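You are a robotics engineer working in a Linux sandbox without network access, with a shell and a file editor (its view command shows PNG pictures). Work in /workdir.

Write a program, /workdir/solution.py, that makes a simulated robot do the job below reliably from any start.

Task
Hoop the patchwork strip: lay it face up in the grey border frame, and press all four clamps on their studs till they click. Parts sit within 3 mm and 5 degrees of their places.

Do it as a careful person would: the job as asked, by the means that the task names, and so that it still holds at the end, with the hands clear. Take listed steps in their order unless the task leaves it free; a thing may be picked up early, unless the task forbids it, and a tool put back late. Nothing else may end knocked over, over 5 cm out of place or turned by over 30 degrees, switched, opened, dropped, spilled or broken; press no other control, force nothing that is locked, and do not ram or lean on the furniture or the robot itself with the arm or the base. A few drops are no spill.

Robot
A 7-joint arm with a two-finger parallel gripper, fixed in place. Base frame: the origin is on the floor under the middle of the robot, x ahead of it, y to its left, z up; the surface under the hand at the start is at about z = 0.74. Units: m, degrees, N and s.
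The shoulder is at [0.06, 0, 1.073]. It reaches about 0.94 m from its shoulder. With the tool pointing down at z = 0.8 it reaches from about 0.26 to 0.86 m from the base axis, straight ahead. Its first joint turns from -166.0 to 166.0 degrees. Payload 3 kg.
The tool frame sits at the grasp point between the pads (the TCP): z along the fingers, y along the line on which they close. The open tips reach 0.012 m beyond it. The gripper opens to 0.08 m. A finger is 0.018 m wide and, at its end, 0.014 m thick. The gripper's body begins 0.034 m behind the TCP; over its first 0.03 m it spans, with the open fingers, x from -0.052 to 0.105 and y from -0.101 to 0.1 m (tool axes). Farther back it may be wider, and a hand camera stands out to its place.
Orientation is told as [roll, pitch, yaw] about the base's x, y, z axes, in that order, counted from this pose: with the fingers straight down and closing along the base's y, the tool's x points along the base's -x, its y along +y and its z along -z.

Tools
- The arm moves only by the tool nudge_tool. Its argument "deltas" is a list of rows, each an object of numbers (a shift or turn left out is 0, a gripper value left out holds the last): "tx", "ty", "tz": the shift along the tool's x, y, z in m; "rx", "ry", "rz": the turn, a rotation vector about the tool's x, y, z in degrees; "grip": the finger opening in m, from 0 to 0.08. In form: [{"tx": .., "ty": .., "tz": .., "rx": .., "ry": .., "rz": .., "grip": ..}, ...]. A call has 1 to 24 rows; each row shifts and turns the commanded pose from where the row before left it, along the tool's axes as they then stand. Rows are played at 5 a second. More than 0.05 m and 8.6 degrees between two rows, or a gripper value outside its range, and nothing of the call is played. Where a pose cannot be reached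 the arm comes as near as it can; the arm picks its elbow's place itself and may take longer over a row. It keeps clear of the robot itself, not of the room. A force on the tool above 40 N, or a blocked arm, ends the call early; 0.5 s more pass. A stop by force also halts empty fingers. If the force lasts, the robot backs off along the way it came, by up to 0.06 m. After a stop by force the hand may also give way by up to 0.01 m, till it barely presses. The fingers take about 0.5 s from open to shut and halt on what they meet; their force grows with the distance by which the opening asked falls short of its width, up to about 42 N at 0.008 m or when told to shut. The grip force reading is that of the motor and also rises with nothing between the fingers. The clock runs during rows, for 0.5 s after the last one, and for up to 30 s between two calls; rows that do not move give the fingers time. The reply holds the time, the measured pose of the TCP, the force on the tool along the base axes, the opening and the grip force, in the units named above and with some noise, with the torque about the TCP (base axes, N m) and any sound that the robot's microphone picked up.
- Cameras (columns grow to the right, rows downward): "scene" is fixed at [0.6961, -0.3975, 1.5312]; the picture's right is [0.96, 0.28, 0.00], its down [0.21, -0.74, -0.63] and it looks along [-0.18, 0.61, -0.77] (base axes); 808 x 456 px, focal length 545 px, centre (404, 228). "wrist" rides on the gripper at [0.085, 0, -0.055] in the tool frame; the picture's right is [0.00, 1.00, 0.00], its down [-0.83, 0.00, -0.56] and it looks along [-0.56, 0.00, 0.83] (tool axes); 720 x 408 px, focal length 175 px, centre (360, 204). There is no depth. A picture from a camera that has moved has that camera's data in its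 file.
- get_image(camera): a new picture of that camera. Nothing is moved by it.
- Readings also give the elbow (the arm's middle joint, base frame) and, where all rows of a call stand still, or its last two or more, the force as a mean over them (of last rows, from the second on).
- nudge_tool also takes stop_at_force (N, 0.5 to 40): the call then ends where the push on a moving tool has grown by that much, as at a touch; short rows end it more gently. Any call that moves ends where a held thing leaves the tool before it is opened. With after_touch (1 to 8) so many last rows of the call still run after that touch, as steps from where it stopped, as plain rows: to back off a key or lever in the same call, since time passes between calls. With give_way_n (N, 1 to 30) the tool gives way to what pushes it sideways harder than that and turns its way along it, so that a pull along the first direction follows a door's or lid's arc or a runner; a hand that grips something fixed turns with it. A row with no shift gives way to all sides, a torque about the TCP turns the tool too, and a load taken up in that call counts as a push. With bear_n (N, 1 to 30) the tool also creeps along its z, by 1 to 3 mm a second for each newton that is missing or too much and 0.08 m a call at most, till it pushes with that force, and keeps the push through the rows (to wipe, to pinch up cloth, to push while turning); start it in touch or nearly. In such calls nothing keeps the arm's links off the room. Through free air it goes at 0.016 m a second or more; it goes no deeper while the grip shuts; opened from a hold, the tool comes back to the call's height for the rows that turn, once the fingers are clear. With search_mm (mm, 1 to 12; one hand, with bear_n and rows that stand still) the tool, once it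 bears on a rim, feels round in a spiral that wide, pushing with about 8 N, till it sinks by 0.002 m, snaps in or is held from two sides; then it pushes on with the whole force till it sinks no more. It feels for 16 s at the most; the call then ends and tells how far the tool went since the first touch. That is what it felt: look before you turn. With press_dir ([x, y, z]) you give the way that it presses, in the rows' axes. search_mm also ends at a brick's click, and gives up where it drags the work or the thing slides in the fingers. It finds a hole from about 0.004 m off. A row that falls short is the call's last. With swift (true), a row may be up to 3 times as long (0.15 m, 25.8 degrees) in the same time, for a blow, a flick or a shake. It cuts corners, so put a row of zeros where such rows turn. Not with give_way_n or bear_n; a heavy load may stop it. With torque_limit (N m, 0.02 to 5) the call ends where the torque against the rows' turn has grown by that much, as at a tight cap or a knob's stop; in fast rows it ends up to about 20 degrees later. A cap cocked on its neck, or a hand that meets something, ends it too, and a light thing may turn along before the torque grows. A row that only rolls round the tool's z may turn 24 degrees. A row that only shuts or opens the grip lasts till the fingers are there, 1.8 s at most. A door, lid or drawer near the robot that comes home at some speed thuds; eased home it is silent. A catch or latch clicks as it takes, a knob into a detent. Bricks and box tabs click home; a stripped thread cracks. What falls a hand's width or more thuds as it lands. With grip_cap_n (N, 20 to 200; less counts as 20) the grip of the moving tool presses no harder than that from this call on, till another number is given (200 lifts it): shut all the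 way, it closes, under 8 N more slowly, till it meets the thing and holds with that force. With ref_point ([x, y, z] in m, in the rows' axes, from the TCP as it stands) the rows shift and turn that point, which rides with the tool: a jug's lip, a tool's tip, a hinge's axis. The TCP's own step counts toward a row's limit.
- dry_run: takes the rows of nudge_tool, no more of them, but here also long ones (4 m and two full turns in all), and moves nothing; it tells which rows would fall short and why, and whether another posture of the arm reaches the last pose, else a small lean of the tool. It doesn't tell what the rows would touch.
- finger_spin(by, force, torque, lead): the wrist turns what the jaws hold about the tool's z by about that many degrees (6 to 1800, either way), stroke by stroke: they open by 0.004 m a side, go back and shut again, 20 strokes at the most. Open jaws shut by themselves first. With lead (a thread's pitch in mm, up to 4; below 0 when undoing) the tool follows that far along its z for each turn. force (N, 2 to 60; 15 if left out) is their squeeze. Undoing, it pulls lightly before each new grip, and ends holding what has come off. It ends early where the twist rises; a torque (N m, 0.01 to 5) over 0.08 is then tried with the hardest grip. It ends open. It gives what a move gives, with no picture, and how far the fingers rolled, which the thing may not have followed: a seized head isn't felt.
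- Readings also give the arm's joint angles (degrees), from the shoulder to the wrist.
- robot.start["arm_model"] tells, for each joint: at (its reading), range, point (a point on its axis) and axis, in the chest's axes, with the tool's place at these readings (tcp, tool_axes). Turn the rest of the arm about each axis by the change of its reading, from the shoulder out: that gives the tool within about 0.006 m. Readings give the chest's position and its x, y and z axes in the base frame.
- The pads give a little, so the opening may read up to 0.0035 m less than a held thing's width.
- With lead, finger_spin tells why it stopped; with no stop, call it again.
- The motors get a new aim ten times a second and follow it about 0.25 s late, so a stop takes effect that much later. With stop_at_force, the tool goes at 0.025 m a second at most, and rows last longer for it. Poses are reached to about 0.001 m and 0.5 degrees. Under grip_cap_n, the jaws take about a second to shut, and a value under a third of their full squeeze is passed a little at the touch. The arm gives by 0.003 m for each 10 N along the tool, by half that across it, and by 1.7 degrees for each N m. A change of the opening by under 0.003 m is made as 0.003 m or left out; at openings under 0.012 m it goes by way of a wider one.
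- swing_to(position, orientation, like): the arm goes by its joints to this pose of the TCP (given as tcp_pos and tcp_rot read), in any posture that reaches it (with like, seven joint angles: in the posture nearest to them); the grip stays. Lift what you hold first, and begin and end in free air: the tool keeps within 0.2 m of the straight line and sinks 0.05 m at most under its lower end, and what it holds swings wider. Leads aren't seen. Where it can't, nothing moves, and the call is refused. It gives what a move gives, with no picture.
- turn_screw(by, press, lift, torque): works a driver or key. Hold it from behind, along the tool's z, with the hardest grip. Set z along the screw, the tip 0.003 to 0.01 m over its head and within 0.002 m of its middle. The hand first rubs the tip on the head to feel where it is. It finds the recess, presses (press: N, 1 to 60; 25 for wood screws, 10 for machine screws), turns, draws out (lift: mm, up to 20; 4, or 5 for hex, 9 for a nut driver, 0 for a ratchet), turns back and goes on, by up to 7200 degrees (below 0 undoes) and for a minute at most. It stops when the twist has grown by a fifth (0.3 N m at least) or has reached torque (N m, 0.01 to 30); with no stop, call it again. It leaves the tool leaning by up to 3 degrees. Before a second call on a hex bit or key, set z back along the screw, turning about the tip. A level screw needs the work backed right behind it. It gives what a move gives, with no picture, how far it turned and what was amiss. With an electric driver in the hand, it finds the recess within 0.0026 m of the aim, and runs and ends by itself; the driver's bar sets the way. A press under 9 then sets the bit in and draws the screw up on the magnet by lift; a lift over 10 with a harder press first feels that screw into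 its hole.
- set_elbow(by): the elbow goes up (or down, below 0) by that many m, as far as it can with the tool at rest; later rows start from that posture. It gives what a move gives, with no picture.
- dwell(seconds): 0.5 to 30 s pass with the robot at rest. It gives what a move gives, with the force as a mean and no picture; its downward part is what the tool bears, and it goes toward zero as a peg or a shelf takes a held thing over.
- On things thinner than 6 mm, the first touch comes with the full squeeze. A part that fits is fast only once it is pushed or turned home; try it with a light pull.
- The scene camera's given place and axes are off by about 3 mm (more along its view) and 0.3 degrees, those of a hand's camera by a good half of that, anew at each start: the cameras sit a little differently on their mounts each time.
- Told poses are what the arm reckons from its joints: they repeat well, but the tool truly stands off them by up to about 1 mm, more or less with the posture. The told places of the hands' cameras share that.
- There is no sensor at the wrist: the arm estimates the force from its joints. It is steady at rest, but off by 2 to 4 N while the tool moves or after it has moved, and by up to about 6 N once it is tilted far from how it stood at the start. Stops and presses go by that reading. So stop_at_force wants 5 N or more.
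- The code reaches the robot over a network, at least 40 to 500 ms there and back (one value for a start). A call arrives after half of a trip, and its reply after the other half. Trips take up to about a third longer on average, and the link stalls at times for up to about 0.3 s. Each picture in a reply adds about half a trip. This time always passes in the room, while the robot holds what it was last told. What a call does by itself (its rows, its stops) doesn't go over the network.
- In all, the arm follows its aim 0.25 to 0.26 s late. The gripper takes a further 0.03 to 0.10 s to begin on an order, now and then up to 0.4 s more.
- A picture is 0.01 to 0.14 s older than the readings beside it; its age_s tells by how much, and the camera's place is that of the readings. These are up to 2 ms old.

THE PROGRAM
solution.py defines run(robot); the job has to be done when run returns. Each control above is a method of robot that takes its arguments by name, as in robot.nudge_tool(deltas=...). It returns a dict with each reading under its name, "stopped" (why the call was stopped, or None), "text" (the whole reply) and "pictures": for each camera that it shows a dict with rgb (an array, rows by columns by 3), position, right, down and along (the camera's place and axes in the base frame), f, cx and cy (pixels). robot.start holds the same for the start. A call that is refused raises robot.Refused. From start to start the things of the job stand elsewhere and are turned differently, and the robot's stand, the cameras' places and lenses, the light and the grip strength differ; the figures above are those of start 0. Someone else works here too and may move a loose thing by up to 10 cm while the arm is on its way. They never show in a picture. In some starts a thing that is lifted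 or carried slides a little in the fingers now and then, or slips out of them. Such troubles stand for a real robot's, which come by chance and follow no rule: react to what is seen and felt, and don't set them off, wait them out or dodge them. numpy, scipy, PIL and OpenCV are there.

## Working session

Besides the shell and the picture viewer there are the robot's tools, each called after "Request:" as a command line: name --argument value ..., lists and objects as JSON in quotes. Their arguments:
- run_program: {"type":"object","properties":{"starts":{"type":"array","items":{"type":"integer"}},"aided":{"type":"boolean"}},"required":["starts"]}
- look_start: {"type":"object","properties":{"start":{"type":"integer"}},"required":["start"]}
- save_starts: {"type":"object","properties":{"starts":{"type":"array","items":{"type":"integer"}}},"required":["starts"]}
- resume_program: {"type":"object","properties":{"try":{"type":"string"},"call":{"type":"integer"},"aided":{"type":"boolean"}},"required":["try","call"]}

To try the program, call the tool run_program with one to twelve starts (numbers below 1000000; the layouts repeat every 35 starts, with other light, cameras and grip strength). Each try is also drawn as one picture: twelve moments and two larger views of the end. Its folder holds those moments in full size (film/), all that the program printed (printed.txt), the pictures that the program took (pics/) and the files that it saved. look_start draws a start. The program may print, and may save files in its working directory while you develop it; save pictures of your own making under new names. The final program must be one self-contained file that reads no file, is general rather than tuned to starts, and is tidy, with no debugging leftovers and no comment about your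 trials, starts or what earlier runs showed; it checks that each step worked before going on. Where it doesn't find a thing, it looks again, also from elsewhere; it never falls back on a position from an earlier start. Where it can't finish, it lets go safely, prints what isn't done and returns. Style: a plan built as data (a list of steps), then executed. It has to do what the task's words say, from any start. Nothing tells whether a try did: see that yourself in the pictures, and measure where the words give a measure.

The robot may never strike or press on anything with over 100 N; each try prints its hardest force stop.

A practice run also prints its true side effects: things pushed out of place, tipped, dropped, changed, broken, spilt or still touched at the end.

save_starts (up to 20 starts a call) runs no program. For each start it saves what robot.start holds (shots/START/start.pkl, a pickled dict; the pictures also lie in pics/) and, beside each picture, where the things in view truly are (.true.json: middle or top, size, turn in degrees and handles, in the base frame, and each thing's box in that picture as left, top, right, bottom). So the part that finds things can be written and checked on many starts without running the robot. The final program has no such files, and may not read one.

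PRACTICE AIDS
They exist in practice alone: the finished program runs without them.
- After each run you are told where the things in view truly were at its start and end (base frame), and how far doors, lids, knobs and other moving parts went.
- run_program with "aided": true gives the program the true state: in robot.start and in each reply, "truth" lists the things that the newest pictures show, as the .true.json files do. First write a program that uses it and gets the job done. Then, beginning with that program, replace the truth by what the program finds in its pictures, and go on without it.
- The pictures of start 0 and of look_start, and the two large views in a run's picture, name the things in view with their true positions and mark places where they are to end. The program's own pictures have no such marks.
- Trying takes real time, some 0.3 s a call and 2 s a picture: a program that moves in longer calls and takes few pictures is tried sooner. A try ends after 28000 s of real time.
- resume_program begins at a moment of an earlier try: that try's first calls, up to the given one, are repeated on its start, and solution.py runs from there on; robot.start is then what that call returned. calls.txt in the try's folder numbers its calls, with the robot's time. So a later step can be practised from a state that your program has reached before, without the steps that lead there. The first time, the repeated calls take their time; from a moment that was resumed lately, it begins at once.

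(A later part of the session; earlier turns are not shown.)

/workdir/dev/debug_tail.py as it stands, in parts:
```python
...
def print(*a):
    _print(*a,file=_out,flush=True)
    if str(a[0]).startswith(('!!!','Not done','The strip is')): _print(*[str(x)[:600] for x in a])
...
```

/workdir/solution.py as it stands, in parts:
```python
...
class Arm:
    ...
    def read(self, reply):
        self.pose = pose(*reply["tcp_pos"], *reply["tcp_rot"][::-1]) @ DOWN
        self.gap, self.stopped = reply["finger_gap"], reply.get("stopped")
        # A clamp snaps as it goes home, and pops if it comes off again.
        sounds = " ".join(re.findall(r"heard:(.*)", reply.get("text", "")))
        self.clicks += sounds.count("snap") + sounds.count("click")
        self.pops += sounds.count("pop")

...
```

```bash
cd /workdir && sed -n 520,1000p solution.py
```

```text
    def examine(self, model, expected, allowed, ground):
        """The best exact fit of a part seen from close by: lying flat on one of the floors, or else any way."""
        def likely(model, poses):
            return self.likeness(model, poses) - ground.doubt(model, poses)

        def judged(start, spread):
            at, support = self.fit(model, start, spread)
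            support = min(support, self.likeness(model, at[None])[0] + 0.15) - ground.doubt(model, at)
            return Fit(at, self.admits(model, at, allowed) * support)

        fits, starts = [Fit(None, 0.0)], []
        for floor in sorted(FLOORS, key=lambda floor: abs(floor - expected.box.bottom())):
            hint = at_height(level(expected.pose), floor + model.box.half[2])
            for start, score in self.search(model, hint[2, 3], allowed, [hint])[:2]:
                starts.append(start)
                if score > model.threshold and ground.doubt(model, start) < 0.04:
                    fits.append(judged(start, LYING_FLAT))
            if strongest(fits).support > 0.85:
                return strongest(fits)
        if starts:
            starts, _ = self.climb(likely, model, starts * 3, (3 * MM, 3 * MM, 0, 6, 6, 3), 6 * MM, rounds=20)
        return strongest(fits + [judged(start, LYING_ANY_WAY) for start in starts[:5]])

    def locate(self, expected, allowed, ground):
        """The part that is expected about there, in the shape that fits best; or None."""
        found, needed = None, 0.68
        for model in sorted(expected.model.shapes, key=lambda shape: shape is not expected.model):
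            if needed < 0.9:
                fit = self.examine(model, expected, allowed, ground)
                if fit.support > needed:
                    found, needed = Part(model, fit.pose), fit.support
        return found

    def projected_edges(self, poses, points, directions):
        pixels = self.pixels(placed(poses, points))
        tangents = self.pixels(placed(poses, points + 1e-4 * directions)) - pixels
        return pixels, tangents[..., ::-1] * (1, -1) / (np.linalg.norm(tangents, axis=-1, keepdims=True) + 1e-12)

    def edge_pixels(self, model, at, reach):
        """For the model's edges in view: points, normals in the picture, the edge found, its strength."""
        points, directions = model.outline(placed(np.linalg.inv(at), self.eye[None])[0])
        pixels, normals = self.projected_edges(at, points, directions)
        tangents = normals[:, ::-1] * (-1, 1)
        offsets = np.arange(-reach - 0.5, reach + 0.51, 0.25)
        across = pixels[:, None] + normals[:, None] * offsets[:, None]
        change, sharp = [np.linalg.norm(sum(s * self.sample(layer, across + (0.7 * s * normals + t * tangents)[:, None])
                                            for s in (-1, 1) for t in (-0.8, 0, 0.8)), axis=-1) / 3
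                         for layer in ("colour", "light")]
        peak = (change * np.exp(-0.5 * (offsets / reach) ** 2)).argmax(1)
        near = np.abs(np.arange(len(offsets)) - peak[:, None]) <= 4
        # In the shade a smaller change makes an edge.
        brightness = self.sample("colour", pixels[:, None])[:, 0, 0]
        strength = (change * near).max(1) / np.sqrt(np.minimum(1, 2 * brightness + 0.04))
        # A blurred edge lies truly only in linear light.
        hump = np.maximum(sharp - 0.6 * (sharp * near).max(1, keepdims=True), 0) * near + 1e-9 * near
        found = pixels + normals * ((hump * offsets).sum(1) / hump.sum(1))[:, None]
        shown = self.shows(across).all(1)
        return points[shown], normals[shown], found[shown], strength[shown]

    def fit(self, model, prior, spread):
        """Snap the model's edges to the picture's; the pose may leave the prior by about the spread."""
        at = self.climb(self.crispness, model, [prior] * 6, spread)[0][0]
        stiffness = np.diag(1 / np.square(spread))
        nudges = twists(np.diag([1e-5] * 3 + [1e-2] * 3))
        for reach in (3, 2, 2):
            points, normals, found, strength = self.edge_pixels(model, at, reach)
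            if len(points) < 12:
                return Fit(prior, 0.0)
            for _ in range(3):
                pixels = self.pixels(placed(at, points))
                miss = ((found - pixels) * normals).sum(1)
                slopes = ((self.pixels(placed(at @ nudges, points)) - pixels) * normals).sum(2).T
                slopes /= [1e-5] * 3 + [1e-2] * 3
                weight = 2 * ramp(strength, 0.03, 0.25) / (1 + (4 * miss / reach) ** 2)
                pull = stiffness @ step_between(prior, at)
                normal = slopes.T * weight @ slopes + stiffness
                at = at @ twists(np.linalg.solve(normal, slopes.T * weight @ miss - pull))[0]
        return Fit(at, np.mean((np.abs(miss) < 0.8) & (strength > 0.05)))



# ---------------------------------------------------------------------------- the arm

DOWN = np.diag([-1.0, 1.0, -1.0, 1.0])
UPPER_ARM, FOREARM, FOREARM_CRANK, WRIST_BEHIND, WRIST_ASIDE = 0.327, 0.393, np.radians(12), 0.207, 0.088
FAST, SLOW, CREEP = 40 * MM, 5 * MM, 1.4 * MM    # the length of a row
POSE_SLACK = np.array([0.7 * MM] * 3 + [0.4] * 3)
# The distance from shoulder to wrist, the hand's roll, and how much steeper than the forearm the hand points down.
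Posture = namedtuple("Posture", "stretch roll bend")
LIMITS = np.array([Posture(0.33, -105, 3), Posture(0.711, 195, 180)])               # for work
EASY_LIMITS = np.array([Posture(0.41, -95, 13), Posture(0.67, 185, 180)])           # with some to spare
PASSING_LIMITS = np.array([Posture(0.326, -110, 2.5), Posture(0.713, 200, 180)])    # on the way


class Trouble(Exception):
    """Something did not go as it should."""


class Arm:
    """Moves by poses.  Rows count from the commanded pose, so that is kept as the aim."""

    def __init__(self, robot):
        self.robot, self.clicks, self.pops, self.stuck = robot, 0, 0, False
        self.shoulder = np.add(robot.start["chest position"], robot.start["arm_model"]["point"][0])
        self.read(robot.start)
        self.aim = self.pose

    def read(self, reply):
        self.pose = pose(*reply["tcp_pos"], *reply["tcp_rot"][::-1]) @ DOWN
        self.gap, self.stopped = reply["finger_gap"], reply.get("stopped")
        # A clamp snaps as it goes home, and pops if it comes off again.
        sounds = " ".join(re.findall(r"heard:(.*)", reply.get("text", "")))
        self.clicks += sounds.count("snap") + sounds.count("click")
        self.pops += sounds.count("pop")

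    def picture(self, camera):
        return dict(self.robot.get_image(camera=camera)["pictures"][camera], camera=camera)

    def play(self, rows, **options):
        self.read(self.robot.nudge_tool(deltas=rows, **options))
        if self.stopped:
            self.aim = self.pose

    def posture(self, poses):
        axis, ahead = poses[..., :3, 2], -poses[..., :3, 0]
        flange = poses[..., :3, 3] - WRIST_BEHIND * axis - self.shoulder
        wrist = flange - WRIST_ASIDE * unit(flange - dot(flange, axis)[..., None] * axis)
        stretch, heading = np.linalg.norm(wrist, axis=-1), unit(wrist * (1, 1, 0))
        corner = np.arccos(np.clip((FOREARM ** 2 + stretch ** 2 - UPPER_ARM ** 2) / (2 * FOREARM * stretch), -1, 1))
        slope = np.arcsin(wrist[..., 2] / stretch) - corner - FOREARM_CRANK
        forearm = np.cos(slope)[..., None] * heading + np.sin(slope)[..., None] * UP
        roll = np.degrees(np.arctan2(dot(np.cross(ahead, forearm), axis), dot(forearm, ahead)))
        bend = np.degrees(slope - np.arctan2(axis[..., 2], dot(axis, heading)))
        return Posture(stretch, (roll + 135) % 360 - 135, bend)

    def turning(self, poses):
        """How far the hand has to roll to get to the poses."""
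        return np.abs(self.posture(poses).roll - self.posture(self.pose).roll)

    def reaches(self, poses, limits=LIMITS):
        posture = np.stack(self.posture(poses), axis=-1)
        return ((limits[0] < posture) & (posture < limits[1])).all(-1)

    def path(self, targets, pace, start=None):
        """Poses a row apart; the hand turns about the vertical, the way round that the wrist allows."""
        poses = [self.aim if start is None else start]
        for end in targets:
            begin = poses[-1]
            a, b = [complex(*(p[:2, 3] - self.shoulder[:2])) for p in (begin, end)]
            turn = self.posture(end).roll - self.posture(begin).roll + np.angle(b / a, deg=True)
            rest = step_between(begin, pose(yaw=-turn) @ end) * (0, 0, 0, 1, 1, 1)
            way = end[:3, 3] - begin[:3, 3]
            count = int(max(np.linalg.norm(way) / pace, (abs(turn) + np.linalg.norm(rest)) / 8)) + 1
            for share in np.arange(1, count + 1) / count:
                poses.append(pose(yaw=share * turn) @ begin @ twists(share * rest)[0])
                poses[-1][:3, 3] = begin[:3, 3] + share * way
        return poses[1:]

    def follow(self, poses, **options):
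        """Go through the poses and settle; tell whether the way was free."""
        while poses:
            now, poses = poses[:22], poses[22:]
            rows = [dict(zip(("tx", "ty", "tz", "rx", "ry", "rz"), step_between(a, b).tolist()))
                    for a, b in zip([self.aim] + now, now)]
            self.aim = now[-1]
            self.play(rows + ([] if poses else [{}, {}]), **options)
            if self.stopped:
                return False
        return True

    def move(self, *targets, pace=FAST):
        """Move through free air, and once more if the tool is not quite there."""
        for legs in (targets, targets[-1:]):
            if not self.follow(self.path(legs, pace)):
                raise Trouble(f"the arm was stopped: {self.stopped}")
            off = step_between(self.aim, self.pose)
            self.aim = self.aim @ twists(off - np.clip(off, -POSE_SLACK, POSE_SLACK))[0]
            if (np.abs(off) < 1.5 * POSE_SLACK).all():
                return
        if (np.abs(off) > 20 * POSE_SLACK).any():
            self.stuck = True
            raise Trouble("the arm did not get there")

    def unfold(self):
        """Swing back into the posture that the arm began in."""
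        start, self.stuck = self.robot.start, False
        self.follow(self.path([shifted(self.aim, 0.1 * UP)], FAST))
        self.read(self.robot.swing_to(position=start["tcp_pos"], orientation=start["tcp_rot"],
                                      like=start["joint angles"]))
        self.aim = self.pose

    def rise(self, by):
        self.move(shifted(self.aim, UP * by), pace=2 * SLOW)

    def lower(self, z, force, gently=12 * MM, pace=CREEP):
        """Go straight down to a height, the last part gently; tell whether a touch ended it."""
        end = at_height(self.aim, z)
        near = at_height(end, min(z + gently, self.aim[2, 3]))
        if self.follow(self.path([near], SLOW) + self.path([end], pace, near), stop_at_force=force):
            return False
        if "force" not in self.stopped:
            raise Trouble(f"the arm was stopped: {self.stopped}")
        self.aim = at_height(end, self.pose[2, 3])
        return True

    def grip(self, opening, force=200):
        for _ in range(3):
            self.play([{"grip": float(opening)}, {}], grip_cap_n=force)
            if not self.stopped:
                return
        raise Trouble(f"the fingers were stopped: {self.stopped}")

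    def press(self, force, pace):
        """Push straight down till the force is reached; the arm then eases off by itself."""
        self.lower(self.aim[2, 3] - 30 * MM, force, gently=30 * MM, pace=pace)

    def bear(self, force, poses, **options):
        """Keep up a downward push on the way through the poses."""
        self.follow(poses, bear_n=force, press_dir=(-self.pose[2, :3]).tolist(), **options)
        self.aim = self.pose

    def slide(self, way):
        """Take along what lies under the fingertips, and let it go."""
        self.bear(7, self.path([shifted(self.aim, way)], 2 * CREEP), stop_at_force=18)
        self.rise(35 * MM)

    def feel_for_fit(self):
        """Spiral till the held part sinks onto its studs."""
        self.bear(12, [self.aim] * 4, search_mm=4)


# ---------------------------------------------------------------------------- ways to take a part

LEAST_ROOM, MOST_SLANT = 1.4 * MM, np.sin(np.radians(24))
Grasp = namedtuple("Grasp", "hold width opening cost")    # hold: the tool in the part's frame


@functools.lru_cache(maxsize=None)
def grasps(model):
    """Ways to pinch a part from above, the plainest first."""
    found, half, tip_heights = [], model.box.half, model.handling.tip_heights
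    leans = range(-model.handling.lean, model.handling.lean + 1, 10)
    for turn in (0, 180, 90, 270):
        length, width = 2 * half[:2] if turn % 180 == 0 else 2 * half[1::-1]
        if width > 0.06:
            continue
        offsets = [x * MM for x in (0, 6, -6, 14, -14, 28, -28, 42, -42, 52, -52) if abs(x) * MM < length / 2 - 6 * MM]
        for offset, lean, tip, slant, margin in itertools.product(
                offsets, leans, tip_heights, (0, 6, -6, 11, -11), (6 * MM, 3.5 * MM)):
            opening, slope = width + 2 * margin, np.sin(np.radians(abs(slant)))
            # The lowest corner of the fingertips stands that high over the part's underside.
            height = tip + (opening / 2 + 14 * MM) * slope
            if height + width / 2 * slope > 2 * half[2] - min(4 * MM, half[2]):
                continue
            height += 9 * MM * np.sin(np.radians(abs(lean)))
            hold = (pose(yaw=turn) @ pose(offset, 0, height - half[2], pitch=lean, roll=slant)
                    @ pose(z=FINGERTIP) @ DOWN)
            cost = (abs(offset) / (8 * MM) + abs(lean) / 5 + abs(slant) / 1.5 + (margin < 5 * MM)
                    + abs(tip - tip_heights[0]) / (1.5 * MM) + (turn % 180 > 0))
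            found.append(Grasp(hold, width, opening, cost))
    return sorted(found, key=lambda grasp: grasp.cost)


def end_grasp(model):
    """The leaning pinch at one end with which the hand can tip a clamp from lying to standing, and back."""
    half = model.box.half
    hold = pose(half[0] - 11 * MM, 0, 10 * MM - half[2], pitch=48) @ pose(z=FINGERTIP) @ DOWN
    return Grasp(hold, 2 * half[1], 2 * half[1] + 12 * MM, 0)


def hand_room(tools, opening, obstacles):
    """The hand's least distance from the obstacles.  It goes down by touch, so it needs no room below."""
    return clearance(placed(shifted(tools, 3 * MM * UP), hand_points(opening)), obstacles)


def best_grasp(arm, part, obstacles):
    """The reachable grasp that best combines plainness with room for the hand, and that room."""
    options = grasps(part.model)
    tools = part.pose @ np.array([grasp.hold for grasp in options])
    turning = arm.turning(tools) / 360
    best, least = (None, 0.0), np.inf
    for index in np.nonzero(arm.reaches(tools) & (np.abs(tools[:, 2, 1]) < MOST_SLANT))[0]:
        grasp = options[index]
        if grasp.cost > least:
            break
        room = hand_room(tools[index], grasp.opening, obstacles)
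        cost = grasp.cost + turning[index] + max(0, 4 - room / MM) + 25 * (room < LEAST_ROOM)
        if cost < least:
            best, least = (grasp, room), cost
    return best


def finger_room(part, obstacles):
    """The most room that the fingertips find on both sides of a part, anywhere along it."""
    half = part.model.box.half
    tips = Box(np.eye(4), np.array([9 * MM, half[1] + 18 * MM, 0])).edge_points(4 * MM)
    return max(clearance(placed(part.pose @ pose(along * half[0]), tips), obstacles)
               for along in np.linspace(-0.65, 0.65, 5))


# ---------------------------------------------------------------------------- the job

HOVER = 55 * MM                                   # the hand looks from that far over a grasp
CARRY_Z = FRAME_Z + 20 * MM                       # the underside of a carried part
NARROW = 4 * MM                                   # the opening for work with the fingertips
IN_THE_FINGERS = np.array([5 * MM, 0.6 * MM, 2.5 * MM, 0.7, 4, 0.7])    # along the tool's axes
# How far a part may be from its seat, as shifts and turns, and still count as being there.
ON_THE_FRAME = np.array([30 * MM, 35 * MM, 16 * MM, 35, 10, 15])
IN_THE_RECESS = np.array([1.5 * MM, 1.5 * MM, 0.9 * MM, 0.7, 0.7, 2])
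ON_THE_STUDS = np.array([5 * MM, 5 * MM, 3 * MM, 5, 4, 6])
CLICKED_ON = 2 * ON_THE_STUDS                     # a click, with no pop since, outweighs small doubts of the eye
PUSHES = (26, CREEP), (33, CREEP), (39, SLOW)     # force and pace; a faster push ends harder
Held = namedtuple("Held", "model hold width")


def flips(part):
    return np.array([part, part @ pose(yaw=180)])


def squared(hold):
    """A hold after the pads have centred the part and squared it to themselves."""
    inside = np.linalg.inv(hold)
    across = inside[:3, np.abs(inside[1, :3]).argmax()]
    turn = np.degrees(np.cross(across * np.sign(across[1]), (0, 1, 0)))
    inside[:3, :3], inside[1, 3] = twists(np.r_[0, 0, 0, turn])[0, :3, :3] @ inside[:3, :3], 0
    return np.linalg.inv(inside)


class Job:
    def __init__(self, robot):
        self.robot, self.arm = robot, Arm(robot)
        self.home = self.arm.pose
        self.jig = self.frame = self.held = None
        self.wrist_error, self.scene_error = np.zeros(3), np.zeros(3)
        self.loose = []
        self.done = {}    # the steps by name, each with the kind of part that it fitted and its seat, if any

    # ---- what stands where

    @property
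    def fitted(self):
        return [Part(kind, self.frame @ seat) for kind, seat in filter(None, self.done.values())]

    @property
    def fitted_clamps(self):
        return [part for part in self.fitted if part.kind is not STRIP]

    def obstacles(self, but=None):
        return ([box.moved(self.jig) for box in [BENCH, BOARD, FRAME, *STOPS, *STUDS, *RESTS, *KEEP_OUT]]
                + [part.box for part in self.fitted + self.loose if not (but and but.is_same(part))])

    def ground(self):
        return Ground([box.moved(self.jig) for box in [BOARD, *STOPS, FRAME, RECESS, *STUDS, *RESTS]]
                      + [part.box for part in self.fitted])

    def on_bench(self, points):
        points = placed(np.linalg.inv(self.jig), points)
        return BENCH.covers(points) & ~np.any([box.covers(points) for box in KEEP_OUT], axis=0)

    def missing(self, kind):
        return kind.count - sum(part.kind is kind for part in self.fitted)

    def note(self, sightings, guesses=()):
        """Keep the newest places of the loose parts; guesses only fill the gaps."""
        kept = []
        for part in [*sightings, *self.loose, *guesses]:
            known = sum(other.kind is part.kind for other in kept)
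            if known < self.missing(part.kind) and not any(other.is_same(part) for other in kept):
                kept.append(part)
        self.loose = kept

    def forget(self, part):
        self.loose = [other for other in self.loose if not part.is_same(other)]

    def lies_near(self, part, seat, within):
        steps = np.array([step_between(self.frame @ seat, turned) for turned in flips(part.pose)])
        return part.model is part.kind and (np.abs(steps) < within).all(1).any()

    # ---- looking

    def view(self, camera="wrist"):
        hand = [box.moved(self.arm.pose) for box in [*fingers(self.arm.gap), PALM]]
        error = self.scene_error if camera == "scene" else self.arm.pose[:3, :3] @ self.wrist_error
        return View(self.arm.picture(camera), error, hand + [part.box for part in self.fitted_clamps])

    def over(self, spot, height):
        """The upright tool over a spot, lined up with it and turned least from how it stands."""
        return self.handiest(flips(shifted(spot, UP * height)) @ DOWN)

    def handiest(self, tools):
        return tools[np.argmin(self.arm.turning(tools) + 1000 * ~self.arm.reaches(tools))]

    def views_from(self, tools):
        for tool in tools:
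            if self.arm.reaches(tool) and (self.jig is None or self.room([tool], self.obstacles()) > 5 * MM):
                self.travel(tool)
                yield self.view()

    def survey(self):
        """Pictures of the bench from here, and then from more and more other places."""
        yield self.view("scene")
        yield self.view()
        if self.jig is None:
            lookouts = [pose(yaw=turn) @ self.home for turn in (-30, 30, 0)]
        else:
            lookouts = [self.jig @ pose(x, y, 0.15, yaw=90) @ DOWN
                        for x, y in ((0, -0.12), (-0.2, -0.1), (-0.15, 0.08), (0.12, 0.04), (0.2, -0.12))]
        for view in self.views_from(lookouts):
            yield view
            yield self.view("scene")

    def glances(self):
        """Pictures of what lies under the hand: from here, then from either side, against glare and cover."""
        yield self.view()
        upright = level(self.arm.pose @ DOWN)
        nearer = shifted(upright, 0.08 * (self.arm.shoulder - upright[:3, 3]))
        yield from self.views_from(nearer @ pose(yaw=turn) @ DOWN for turn in (75, -75))

    def take_stock(self, view):
        """Note the loose parts in a picture; gives those that it shows beyond doubt."""
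        sure, guesses = [], []
        for kind in filter(self.missing, (STRIP, LONG, SHORT)):
            height = (self.jig @ STRIP_REST)[2, 3] if kind is STRIP else TABLE_Z + kind.box.half[2]
            found = view.search(kind, height, self.on_bench)
            sure += [Part(kind, at) for at, score in found if score > kind.threshold + 0.1]
            guesses += [Part(kind, at) for at, score in found if score > kind.threshold]
        self.note(sure, guesses)
        return sure

    def recall(self, kind):
        """A loose part of a kind, where it was last seen: one that stands up in the way, else the nearest."""
        if all(part.kind is not kind for part in self.loose):
            for view in self.survey():
                if any(part.kind is kind for part in self.take_stock(view)):
                    break
        parts = [part for part in self.loose if part.kind is kind]
        if not parts:
            raise Trouble(f"no {kind.name} is to be seen")
        return min(parts, key=lambda part: (not part.stands, apart(part.pose, self.frame)))

    def measure(self, expected):
        """The part that should lie about there, with its exact place from the hand camera."""
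        def around(radius, points):
            return self.on_bench(points) & (np.linalg.norm(points[:, :2] - expected.pose[:2, 3], axis=1) < radius)

        self.forget(expected)
        ground = self.ground()
        for view in self.glances():
            self.take_stock(view)
            for radius in expected.kind.box.half[0] + np.array([0.02, 0.14]):
                part = view.locate(expected, functools.partial(around, radius), ground)
                if part:
                    self.note([part])
                    return part
        raise Trouble(f"the {expected.kind.name} is not where it was")

    def spot_jig(self):
        """Find the jig roughly; gives the view that shows it."""
        def in_reach(points):
            return np.abs(np.linalg.norm(points[:, :2], axis=1) - 0.67) < 0.38

        self.jig = None
        for view in self.survey():
            strips = view.search(STRIP, FRAME_Z + STRIP_REST[2, 3], in_reach)[:1]
            hints = [turned @ np.linalg.inv(STRIP_REST) for strip, _ in strips for turned in flips(strip)]
            for at, score in view.search(JIG, FRAME_Z, in_reach, hints, seeds=8000):
                if score > JIG.threshold:
                    self.jig = self.frame = at
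                    return view
        raise Trouble("the frame is not to be seen")

    def measure_jig(self):
        """See the jig from two sides, which also shows how far the hand camera is off."""
        equations, places, headings = [], [], []
        for turn in (90, 0):
            self.travel(self.over(self.jig @ pose(yaw=turn), 0.08))
            view = self.view()
            start = view.climb(view.likeness, JIG, [self.jig] * 4, (0.01, 0.01, 0, 0, 0, 2))[0][0]
            fit = view.fit(JIG, start, (3 * MM, 3 * MM, 3 * MM, 0.3, 0.3, 1.5))
            if fit.support < 0.5:
                raise Trouble("the frame is not where it seemed to be")
```

```bash
cd /workdir && sed -n 1000,1500p solution.py
```

```text
                raise Trouble("the frame is not where it seemed to be")
            self.jig = pose(*fit.pose[:2, 3], FRAME_Z, yaw_of(fit.pose))
            equations.append(np.c_[np.eye(3, 2), -self.arm.pose[:3, :3]])
            places.append(fit.pose[:3, 3] - FRAME_Z * UP)
            headings.append(np.exp(1j * np.radians(yaw_of(fit.pose))))
        solution = np.linalg.lstsq(np.vstack(equations), np.concatenate(places), rcond=None)[0]
        self.jig = self.frame = pose(*solution[:2], FRAME_Z, np.angle(sum(headings), deg=True))
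        self.wrist_error = solution[2:]

    def measure_frame(self, view):
        fit = view.fit(JIG, self.jig, IN_ITS_STOPS)
        if fit.support > 0.45:
            self.frame = level(fit.pose)

    def measure_held(self, view):
        """See how the part sits in the fingers now."""
        model, hold, _ = self.held
        spread = (np.abs(hold[:3, :3]) @ IN_THE_FINGERS.reshape(2, 3).T).T.ravel()
        expected = self.arm.pose @ np.linalg.inv(squared(hold))
        fit = view.fit(model, expected, spread)
        if fit.support < 0.85:
            fit = strongest([fit, view.fit(model, expected, 3 * spread)])
        if fit.support < 0.55:
            raise Trouble(f"the {model.name} is not in the fingers as it should be")
        self.held = self.held._replace(hold=np.linalg.inv(fit.pose) @ self.arm.pose)
        view.block(model.box.moved(fit.pose))

    def inspect(self, kind, seat):
        """Look at a part that should be on its seat; gives it where it is."""
        expected = Part(kind, self.frame @ seat)
        self.travel(self.over(expected.pose, 0.065))
        view = self.view()
        fit = view.fit(kind, expected.pose, LYING_ANY_WAY)
        if fit.support < 0.55:
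            return self.measure(expected)
        part = Part(kind, fit.pose)
        if kind is not STRIP:
            view.block(part.box)
        self.measure_frame(view)
        self.note([part])
        return part

    # ---- moving about

    def room(self, tools, obstacles):
        """The least distance that the hand and what it holds keep from the obstacles."""
        points = hand_points(round(self.arm.gap, 3))
        if self.held:
            points = np.r_[points, placed(np.linalg.inv(self.held.hold), self.held.model.box.edge_points(8 * MM))]
        return clearance(placed(np.array(tools), points), obstacles)

    def travel(self, target):
        """Go by the first way that is free: straight, raised, or turning upright over the frame."""
        if self.jig is None:
            return self.arm.move(target)
        ends, obstacles = [self.arm.aim, target], self.obstacles()
        raised = [at_height(end, max(ends[0][2, 3], ends[1][2, 3]) + 15 * MM) for end in ends]
        middle = (*self.jig[:2, 3], max(raised[0][2, 3], FRAME_Z + 0.12))
        central = [pose(*middle, yaw_of(end @ DOWN)) @ DOWN for end in ends]
        enough = min(6 * MM, self.room(ends, obstacles)) - MM

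        def freedom(way):
            poses = np.array(self.arm.path(way, 15 * MM))
            return (self.arm.posture(poses).bend.min() > 0, self.arm.reaches(poses, PASSING_LIMITS).all(),
                    min(enough, self.room(poses, obstacles)))

        self.arm.move(*max([[target], [*raised, target], [raised[0], *central, raised[1], target]], key=freedom))

    def carrying(self, tool):
        """The tool's pose, raised or lowered till the held part just clears the jig."""
        box = self.held.model.box.moved(tool @ np.linalg.inv(self.held.hold))
        return shifted(tool, UP * (CARRY_Z - box.bottom()))

    # ---- working with the fingertips

    def fingertip_pose(self, part):
        """A pose with both fingertips on a part's top: upright on its middle, or leaning to reach it."""
        tools = [self.over(level(part.touch_spot), FINGERTIP)]
        for lean, along, turn in grid((0, 15, 30, 38), (0, 0.7, -0.7), (0, 180)):
            spot = (part.touch_spot @ pose(along * part.model.box.half[0]))[:3, 3]
            outward = np.angle(complex(*(spot - self.arm.shoulder)[:2]), deg=True)
            tools.append(pose(*spot, outward) @ pose(z=9 * MM * np.sin(np.radians(lean)), pitch=-lean)
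                         @ pose(z=FINGERTIP, yaw=turn) @ DOWN)
        obstacles = self.obstacles(but=part)
        for tool in tools:
            if self.arm.reaches(tool) and hand_room(tool, NARROW, obstacles) > 0:
                return tool
        self.forget(part)
        raise Trouble(f"the {part.model.name} is out of reach")

    def touch(self, part):
        tool = self.fingertip_pose(part)
        self.arm.grip(NARROW)
        self.travel(shifted(tool, 20 * MM * UP))
        if not self.arm.lower(tool[2, 3] - 8 * MM, 5, gently=15 * MM):
            raise Trouble(f"the fingertips missed the {part.model.name}")

    def press(self, part, push):
        self.touch(part)
        self.arm.press(*push)
        self.arm.rise(25 * MM)

    def draw_in(self, strip):
        """Draw the strip lengthwise by its top, a little past its place: it lags, and the recess stops it."""
        off = step_between(self.frame, strip.pose)[0]
        self.touch(strip)
        self.arm.slide(-self.frame[:3, 0] * (off + 3 * MM * np.sign(off)))

    def push_in(self, strip):
        """Push in the long edge of the strip that stands out, with the fingers between the studs."""
        side = max(flips(self.frame), key=lambda turned: step_between(turned, strip.pose)[1]) @ pose(yaw=90)
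        edge = placed(np.linalg.inv(side), strip.box.corners())[:, 0].max()
        self.arm.grip(0.038)
        self.travel(self.over(side @ pose(edge + 13 * MM), FINGERTIP + 25 * MM))
        if not self.arm.lower(FRAME_Z + FINGERTIP + MM, 6):
            way = side[:3, 0] * (strip.model.box.half[1] - edge - 5 * MM)
            self.arm.follow(self.arm.path([shifted(self.arm.aim, way)], 2 * CREEP), stop_at_force=8)
            self.arm.move(shifted(self.arm.aim, side[:3, 0] * 3 * MM))
        self.arm.rise(25 * MM)

    def drag(self, part):
        """Draw a part by its top to where it lies flat, has more room and is nearer; gives it there."""
        self.touch(part)
        self.forget(part)
        floor = part.box.bottom()
        obstacles = [box for box in self.obstacles() if box.top() > floor + 3 * MM]
        flat = at_height(level(part.pose), floor + part.model.box.half[2])
        surface = part.model.box.edge_points(5 * MM, faces=1)

        def gain(way):
            rooms = [clearance(placed(part.pose, surface) + share * way + 2 * MM * UP, obstacles)
                     for share in (0, 0.1, 0.3, 0.6, 1)]
            tools = np.array([shifted(self.arm.aim, share * way + 3 * MM * UP) for share in (0.5, 1)])
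            free = min(rooms) > min(rooms[0], 3 * MM) - MM and self.room(tools, obstacles) > 0
            there = Part(part.model, shifted(flat, way))
            return (min(clearance(placed(there.pose, surface), obstacles), 0.025)
                    + min(finger_room(there, obstacles), 0.01)
                    - max(self.arm.posture(there.pose @ DOWN).stretch, 0.68) + (free and self.arm.reaches(tools).all()))

        ways = [pose(yaw=turn)[:3, 0] * length for length, turn in grid((0.03, 0.05, 0.07), range(0, 360, 15))]
        way = max(ways, key=gain)
        self.arm.slide(way)
        moved = Part(part.model, shifted(flat, way))
        self.note([moved])
        return moved

    # ---- taking and putting down

    def hover(self, part, grasp):
        tool = shifted(part.pose @ grasp.hold if grasp else self.fingertip_pose(part), UP * HOVER)
        self.travel(tool)
        if grasp and abs(self.arm.gap - grasp.opening) > MM:
            self.arm.grip(grasp.opening)
        return tool

    def approach(self, part, may_stay=lambda part: False):
        """Hover over a loose part till the fingers can take it; gives it, and a grasp unless it may stay."""
        seen_from = None
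        for _ in range(12):
            grasp, room = best_grasp(self.arm, part, self.obstacles())
            hover = self.hover(part, grasp)
            if seen_from is None or np.linalg.norm((seen_from - hover)[:3, 3]) > 0.03:
                part, seen_from = self.measure(part), hover
                if may_stay(part):
                    return part, None
            elif room < LEAST_ROOM:
                part, seen_from = self.drag(part), None
            else:
                return part, grasp
        raise Trouble(f"the fingers can't get at the {part.model.name}")

    def pick(self, part, grasp):
        model, height = part.model, (part.pose @ grasp.hold)[2, 3]
        self.arm.lower(height, 8, gently=15 * MM)
        if self.arm.pose[2, 3] > height + 3 * MM:
            raise Trouble(f"the fingers met something on the way to the {model.name}")
        self.arm.grip(model.handling.opening, model.handling.force)
        if abs(self.arm.gap - grasp.width + MM) > 2.5 * MM:
            self.arm.grip(grasp.opening)
            raise Trouble(f"the fingers did not close on the {model.name}")
        self.held = Held(model, squared(np.linalg.inv(part.pose) @ self.arm.pose), grasp.width)
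        self.forget(part)
        self.lift()

    def lift(self):
        self.arm.rise(max(10 * MM, self.carrying(self.arm.aim)[2, 3] - self.arm.aim[2, 3]))
        self.measure_held(self.view())

    def take(self, part, grasp):
        """Take a part that has just been put down, in a given way."""
        expected = part.uprightest()
        self.note([expected])
        self.hover(part, grasp)
        fit = self.view().fit(*expected, AS_PUT_DOWN)
        if fit.support < 0.55:
            raise Trouble(f"the {expected.model.name} did not stay as it was put")
        part = Part(expected.model, fit.pose).as_shape(part.model)
        self.hover(part, grasp)
        self.pick(part, grasp)

    def release(self):
        self.arm.grip(self.held.width + 8 * MM)
        self.held = None
        self.arm.rise(45 * MM)

    def put_down(self, at):
        tool = at @ self.held.hold
        self.travel(self.carrying(tool))
        self.arm.lower(tool[2, 3] - 3 * MM, 6)
        self.release()

    def free_spot(self, holds):
        """The handiest place where the held part is easy to take again, and the hand has room at all the holds."""
        model, obstacles = self.held.model, self.obstacles()[1:]
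        if model is STRIP:
            places, demands = flips(self.jig @ STRIP_REST), [(LIMITS, -np.inf)]
        else:
            places = self.jig @ twists(grid(np.linspace(-0.28, 0.24, 14), np.linspace(-0.24, 0.16, 11),
                                            [TABLE_Z - FRAME_Z + model.box.half[2]], [0], [0], range(0, 360, 5)))
            places = places[self.arm.reaches(places[:, None] @ flips(np.eye(4)) @ DOWN, EASY_LIMITS).any(1)]
            demands = [(EASY_LIMITS, 0.042), (LIMITS, 0.042), (LIMITS, 0.025)]
        outline = model.box.edge_points(0.01)
        for limits, berth in demands:
            spots = places[self.arm.reaches(places[:, None] @ holds, limits).all(1)]
            effort = apart(spots, self.arm.pose) + apart(spots, self.frame) + self.arm.turning(spots @ holds[0]) * MM
            for spot in spots[np.argsort(effort)]:
                if (all(box.distance(placed(spot, outline)).min() > berth for box in obstacles)
                        and (model is STRIP or hand_room(spot @ holds, 0.034, obstacles) > 5 * MM)):
                    return spot
        raise Trouble(f"there is no free spot for the {model.name}")

    def set_aside(self, *later_holds):
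        """Put the held part down on a free spot; gives it there."""
        part = Part(self.held.model, self.free_spot(np.array([self.held.hold, *later_holds])))
        self.put_down(part.pose)
        self.note([part])
        return part

    def quarter_turn(self):
        """Stand the clamp that is held by its end upright, and take it again from its next side."""
        model = self.held.model
        flat, on_side, _ = model.shapes
        other = on_side if model is flat else flat
        standing = pose(z=model.box.half[0] - model.box.half[2], pitch=-90)
        turned, grasp = standing @ pose(roll=90), end_grasp(other)
        spot = self.free_spot(np.array([standing @ self.held.hold, turned @ grasp.hold]))
        self.travel(self.carrying(spot @ standing @ self.held.hold))
        self.measure_held(self.view())
        self.put_down(spot @ standing)
        self.take(Part(other, spot @ turned), grasp)

    def turn_over(self):
        """Put the held clamp down flat: the other way up, if it lay flat before."""
        model = self.held.model
        flat, on_side, on_end = model.shapes
        lying, quarters = {flat: (flat, 2), on_side: (on_side, 1), on_end: (flat, 0)}[model]
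        grasp = end_grasp(lying)
        part = self.set_aside(Part(model, pose()).as_shape(lying).pose @ grasp.hold)
        self.take(part.as_shape(lying), grasp)
        for _ in range(quarters):
            self.quarter_turn()
        self.set_aside()

    def seating_pose(self, seat):
        return self.handiest(flips(self.frame @ seat) @ self.held.hold)

    def held_well(self, seat):
        """Whether the part can go to its seat, and be pressed there, as it is held."""
        model, hold, _ = self.held
        tips = placed(hold, FINGERTIP * UP[None])[0]
        return (self.arm.reaches(self.seating_pose(seat)) and tilt_of(hold) < 13 and abs(hold[2, 1]) < 0.035
                and np.linalg.norm(tips[:2]) < model.handling.off_centre
                and tips[2] > model.handling.tip_heights[0] - model.box.half[2] - 2 * MM)

    def bring(self, kind, seat, within):
        """Hold a part exactly over its seat, taking it anew if it sits badly; gives one that lies there already."""
        for _ in range(4):
            part, grasp = self.approach(self.recall(kind), lambda found: self.lies_near(found, seat, within))
            if grasp is None:
                return part
            self.pick(part, grasp)
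            if part.model is not kind:
                self.turn_over()
            elif self.held_well(seat) and self.line_up(seat):
                return None
            else:
                self.set_aside()
        raise Trouble(f"the {kind.name} won't sit well in the fingers")

    def line_up(self, seat):
        """Look at the held part and the frame together, and correct; tell whether it is still held well."""
        self.travel(self.carrying(self.seating_pose(seat)))
        view = self.view()
        self.measure_held(view)
        self.measure_frame(view)
        if not self.held_well(seat):
            return False
        self.arm.move(shifted(self.seating_pose(seat), UP * (self.held.model.handling.descent + 4 * MM)), pace=SLOW)
        return True

    def set_on_studs(self, seat):
        for again in (True, True, False):
            home, self.arm.clicks = self.seating_pose(seat)[2, 3], 0
            # A firm first push lets the studs' chamfers draw the clamp in.
            self.arm.lower(home - 12 * MM, 16, gently=30 * MM)
            if self.arm.pose[2, 3] > home + STUD_HEIGHT / 2:
                self.arm.feel_for_fit()
            if self.arm.pose[2, 3] < home + STUD_HEIGHT / 2:
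                return
            self.arm.rise(10 * MM)
            if not (again and self.line_up(seat)):
                raise Trouble(f"the {self.held.model.name} did not find its studs")

    def press_held(self):
        """Push the held clamp till it clicks, and let go.  One that withstands the hardest push is lifted off."""
        for push in PUSHES:
            if not (self.arm.clicks or self.arm.pops):
                self.arm.press(*push)
        # Fingers that have slid down to the frame no longer push the clamp.
        slid = min(box.moved(self.arm.pose).bottom() for box in fingers(self.arm.gap)) < FRAME_Z + 1.2 * MM
        if self.arm.clicks or self.arm.pops or slid:
            self.release()
        else:
            self.lift()

    def press_lying(self, kind, seat):
        """See that a clamp is on its studs, and press it if it hasn't clicked.  If it won't, it is lifted off."""
        for push in (*PUSHES, None):
            part = self.inspect(kind, seat)
            if not self.lies_near(part, seat, CLICKED_ON if self.arm.clicks > self.arm.pops else ON_THE_STUDS):
                self.done.pop(CLEARED, None)
                raise Trouble(f"the {kind.name} is not on its studs")
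            if self.arm.clicks:
                self.forget(part)
                return
            if self.arm.pops:
                raise Trouble("a clamp has popped off")
            if push:
                self.press(part, push)
        self.pick(*self.approach(part))

    def holding(self):
        return self.held is not None and abs(self.arm.gap - self.held.width) < 2 * MM

    def recover(self):
        """Get the hand empty and up, without dropping anything."""
        if self.arm.stuck:
            self.arm.unfold()
        if self.holding():
            with contextlib.suppress(Trouble):
                self.arm.rise(max(0, self.carrying(self.arm.aim)[2, 3] - self.arm.aim[2, 3]))
                return self.set_aside()
        if self.held:
            if self.holding():
                self.arm.lower(self.arm.aim[2, 3] - 0.06, 6, gently=0.03)
            part = Part(self.held.model, self.arm.pose @ np.linalg.inv(self.held.hold)).uprightest()
            self.note([part.resting(part.model)])
            self.release()
        elif "limit" in (self.arm.stopped or ""):
            # What the hand has met may be a clamp that stands on its end.
            self.arm.rise(0.05)
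            self.note([part.resting(part.model.shapes[-1]) for part in self.loose
                       if apart(part.pose, self.arm.pose) < 0.12])
        elif self.arm.pose[2, 3] < FRAME_Z + 0.05:
            self.arm.rise(0.04)

    # ---- the steps

    def find_jig(self):
        """Find the jig and the parts around it, and put right what the first sight of them was off by."""
        self.loose = []
        view = self.spot_jig()
        rough = self.jig
        self.take_stock(view)
        self.measure_jig()
        correction = self.jig[:3, 3] - rough[:3, 3]
        self.loose = [Part(model, shifted(at, correction)) for model, at in self.loose]
        if view.camera == "scene":
            self.scene_error = correction

    def clear_frame(self):
        """Set aside any loose clamps that lie on the frame, and the strip if it has come to lie on one."""
        on_frame = functools.partial(FRAME.moved(self.frame).covers, margin=20 * MM)
        for kind in (LONG, STRIP, SHORT):
            for _ in range(self.missing(kind)):
                self.travel(self.over(self.frame @ pose(yaw=90), 0.08))
                part = self.view().locate(Part(kind, self.frame), on_frame, self.ground())
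                if not part or (kind is STRIP and part.box.top() < FRAME_Z + STUD_HEIGHT + 5 * MM):
                    break
                self.pick(*self.approach(part))
                self.arm.rise(30 * MM)
                self.set_aside()

    def lay(self, kind, seat):
        """Lay the strip in the frame's recess, and work it in if it lies on the rim or the studs."""
        part = self.bring(kind, seat, ON_THE_FRAME)
        if self.held:
            self.arm.lower(self.seating_pose(seat)[2, 3] - MM, 5)
            self.release()
            part = self.inspect(kind, seat)
        for stroke in (*[self.draw_in, self.push_in] * 3, None):
            if self.lies_near(part, seat, IN_THE_RECESS):
                self.forget(part)
                return kind, seat
            if not (stroke and self.lies_near(part, seat, ON_THE_FRAME)):
                self.done.pop(CLEARED, None)
                raise Trouble("the strip is not down in the frame")
            stroke(part)
            part = self.inspect(kind, seat)

    def clamp(self, kind, seat):
        """Set a clamp on its studs and press it till it clicks."""
        self.bring(kind, seat, ON_THE_STUDS)
        if self.held:
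            self.set_on_studs(seat)
            self.press_held()
        if not self.held:
            self.press_lying(kind, seat)
        if self.held:
            # Both faces of a clamp look alike, but only one of them takes the studs.
            self.turn_over()
            raise Trouble(f"the {kind.name} did not click")
        self.arm.clicks = 0
        return kind, seat

    def review(self):
        """Look over the fitted parts, and take back the steps whose parts have left their seats."""
        fittings = {name: fitting for name, fitting in self.done.items() if fitting}
        within = ON_THE_STUDS if self.arm.pops else CLICKED_ON
        for name, (kind, seat) in fittings.items():
            del self.done[name]
            part = self.inspect(kind, seat)
            # Clamps only count with the strip under them.
            if self.lies_near(part, seat, within) and (kind is STRIP or not self.missing(STRIP)):
                self.forget(part)
                self.done[name] = kind, seat
        left = fittings.keys() - self.done.keys()
        self.press_again(self.arm.pops - len(left))
        if left:
            self.done.pop(CLEARED, None)
            raise Trouble("to be done again: " + "; ".join(sorted(left)))

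    def press_again(self, popped):
        """Press the clamps in turn till as many have clicked as were heard to pop."""
        self.arm.clicks = self.arm.pops = 0
        for push, part in itertools.product(PUSHES, self.fitted_clamps):
            if self.arm.clicks < popped:
                self.press(part, push)
        self.arm.clicks = 0

    def withdraw(self):
        self.arm.rise(0.1)


Step = namedtuple("Step", "name action arguments needs", defaults=((), ()))
FOUND, CLEARED, LAID = "find the frame", "see that the frame is clear", "lay the strip in the frame"
PLAN = [
    Step(FOUND, Job.find_jig),
    Step(CLEARED, Job.clear_frame, (), [FOUND]),
    Step(LAID, Job.lay, (STRIP, pose(z=-1.5 * MM)), [FOUND]),
    Step("press on the far long clamp", Job.clamp, (LONG, pose(0, 34.5 * MM, 7 * MM)), [LAID]),
    Step("press on the near long clamp", Job.clamp, (LONG, pose(0, -34.5 * MM, 7 * MM)), [LAID]),
    Step("press on the left short clamp", Job.clamp, (SHORT, pose(-87 * MM, 0, 7 * MM, yaw=90)), [LAID]),
    Step("press on the right short clamp", Job.clamp, (SHORT, pose(87 * MM, 0, 7 * MM, yaw=90)), [LAID]),
    Step("see that everything is still in place", Job.review, (), [LAID]),
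    Step("take the hand away", Job.withdraw),
]
ATTEMPTS = 10


def next_step(done, attempts):
    """The first step that is still to be done, and can be."""
    for step in PLAN:
        if step.name not in done and attempts[step.name] < ATTEMPTS and all(name in done for name in step.needs):
            return step
    return None


def carry_out(job, step):
    try:
        job.recover()
        if job.arm.pops:
            job.review()
        job.done[step.name] = step.action(job, *step.arguments)
    except (Trouble, job.robot.Refused) as trouble:
        print(f"{step.name}: {trouble}")


def run(robot):
    job, attempts = Job(robot), Counter()
    while step := next_step(job.done, attempts):
        attempts[step.name] += 1
        carry_out(job, step)
    undone = [step.name for step in PLAN if step.name not in job.done]
    print("Not done: " + "; ".join(undone) if undone else "The strip is hooped.")
```

```bash
cd /workdir && cat dev/build.sh && tail -c 200 src/2_vision.py | cat -A | tail -4 && head -4 src/3_arm.py | cat -A
```

```text
#!/bin/bash
cd /workdir; cat src/[0-9]_*.py > solution.py
[ "$1" = final ] || cat dev/debug_tail.py >> solution.py
[ "$1" = fault ] && sed "s/@MODE@/$2/" dev/fault_tail.py >> solution.py
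python -c "import solution" && wc -l solution.py; rm -rf __pycache__
 * weight @ slopes + stiffness$
                at = at @ twists(np.linalg.solve(normal, slopes.T * weight @ miss - pull))[0]$
        return Fit(at, np.mean((np.abs(miss) < 0.8) & (strength > 0.05)))$
$
$
$
# ---------------------------------------------------------------------------- the arm$
$
```

```bash
cd /workdir && python - <<'E'
p='src/2_vision.py'
s=open(p).read().rstrip('\n')+'\n'
open(p,'w').write(s)
E
dev/build.sh final && python - <<'E'
s=open('/workdir/solution.py').read()
print(s.count('\n\n\n\n'), max(map(len,s.splitlines())))
E
cp solution.py old/solution_final_a.py; md5sum solution.py; tail -5 solution.py
```

```text
1493 solution.py
0 120
4cdff3b5e297a6d605e5c39d7b5a2f2b  solution.py
    while step := next_step(job.done, attempts):
        attempts[step.name] += 1
        carry_out(job, step)
    undone = [step.name for step in PLAN if step.name not in job.done]
    print("Not done: " + "; ".join(undone) if undone else "The strip is hooped.")
```

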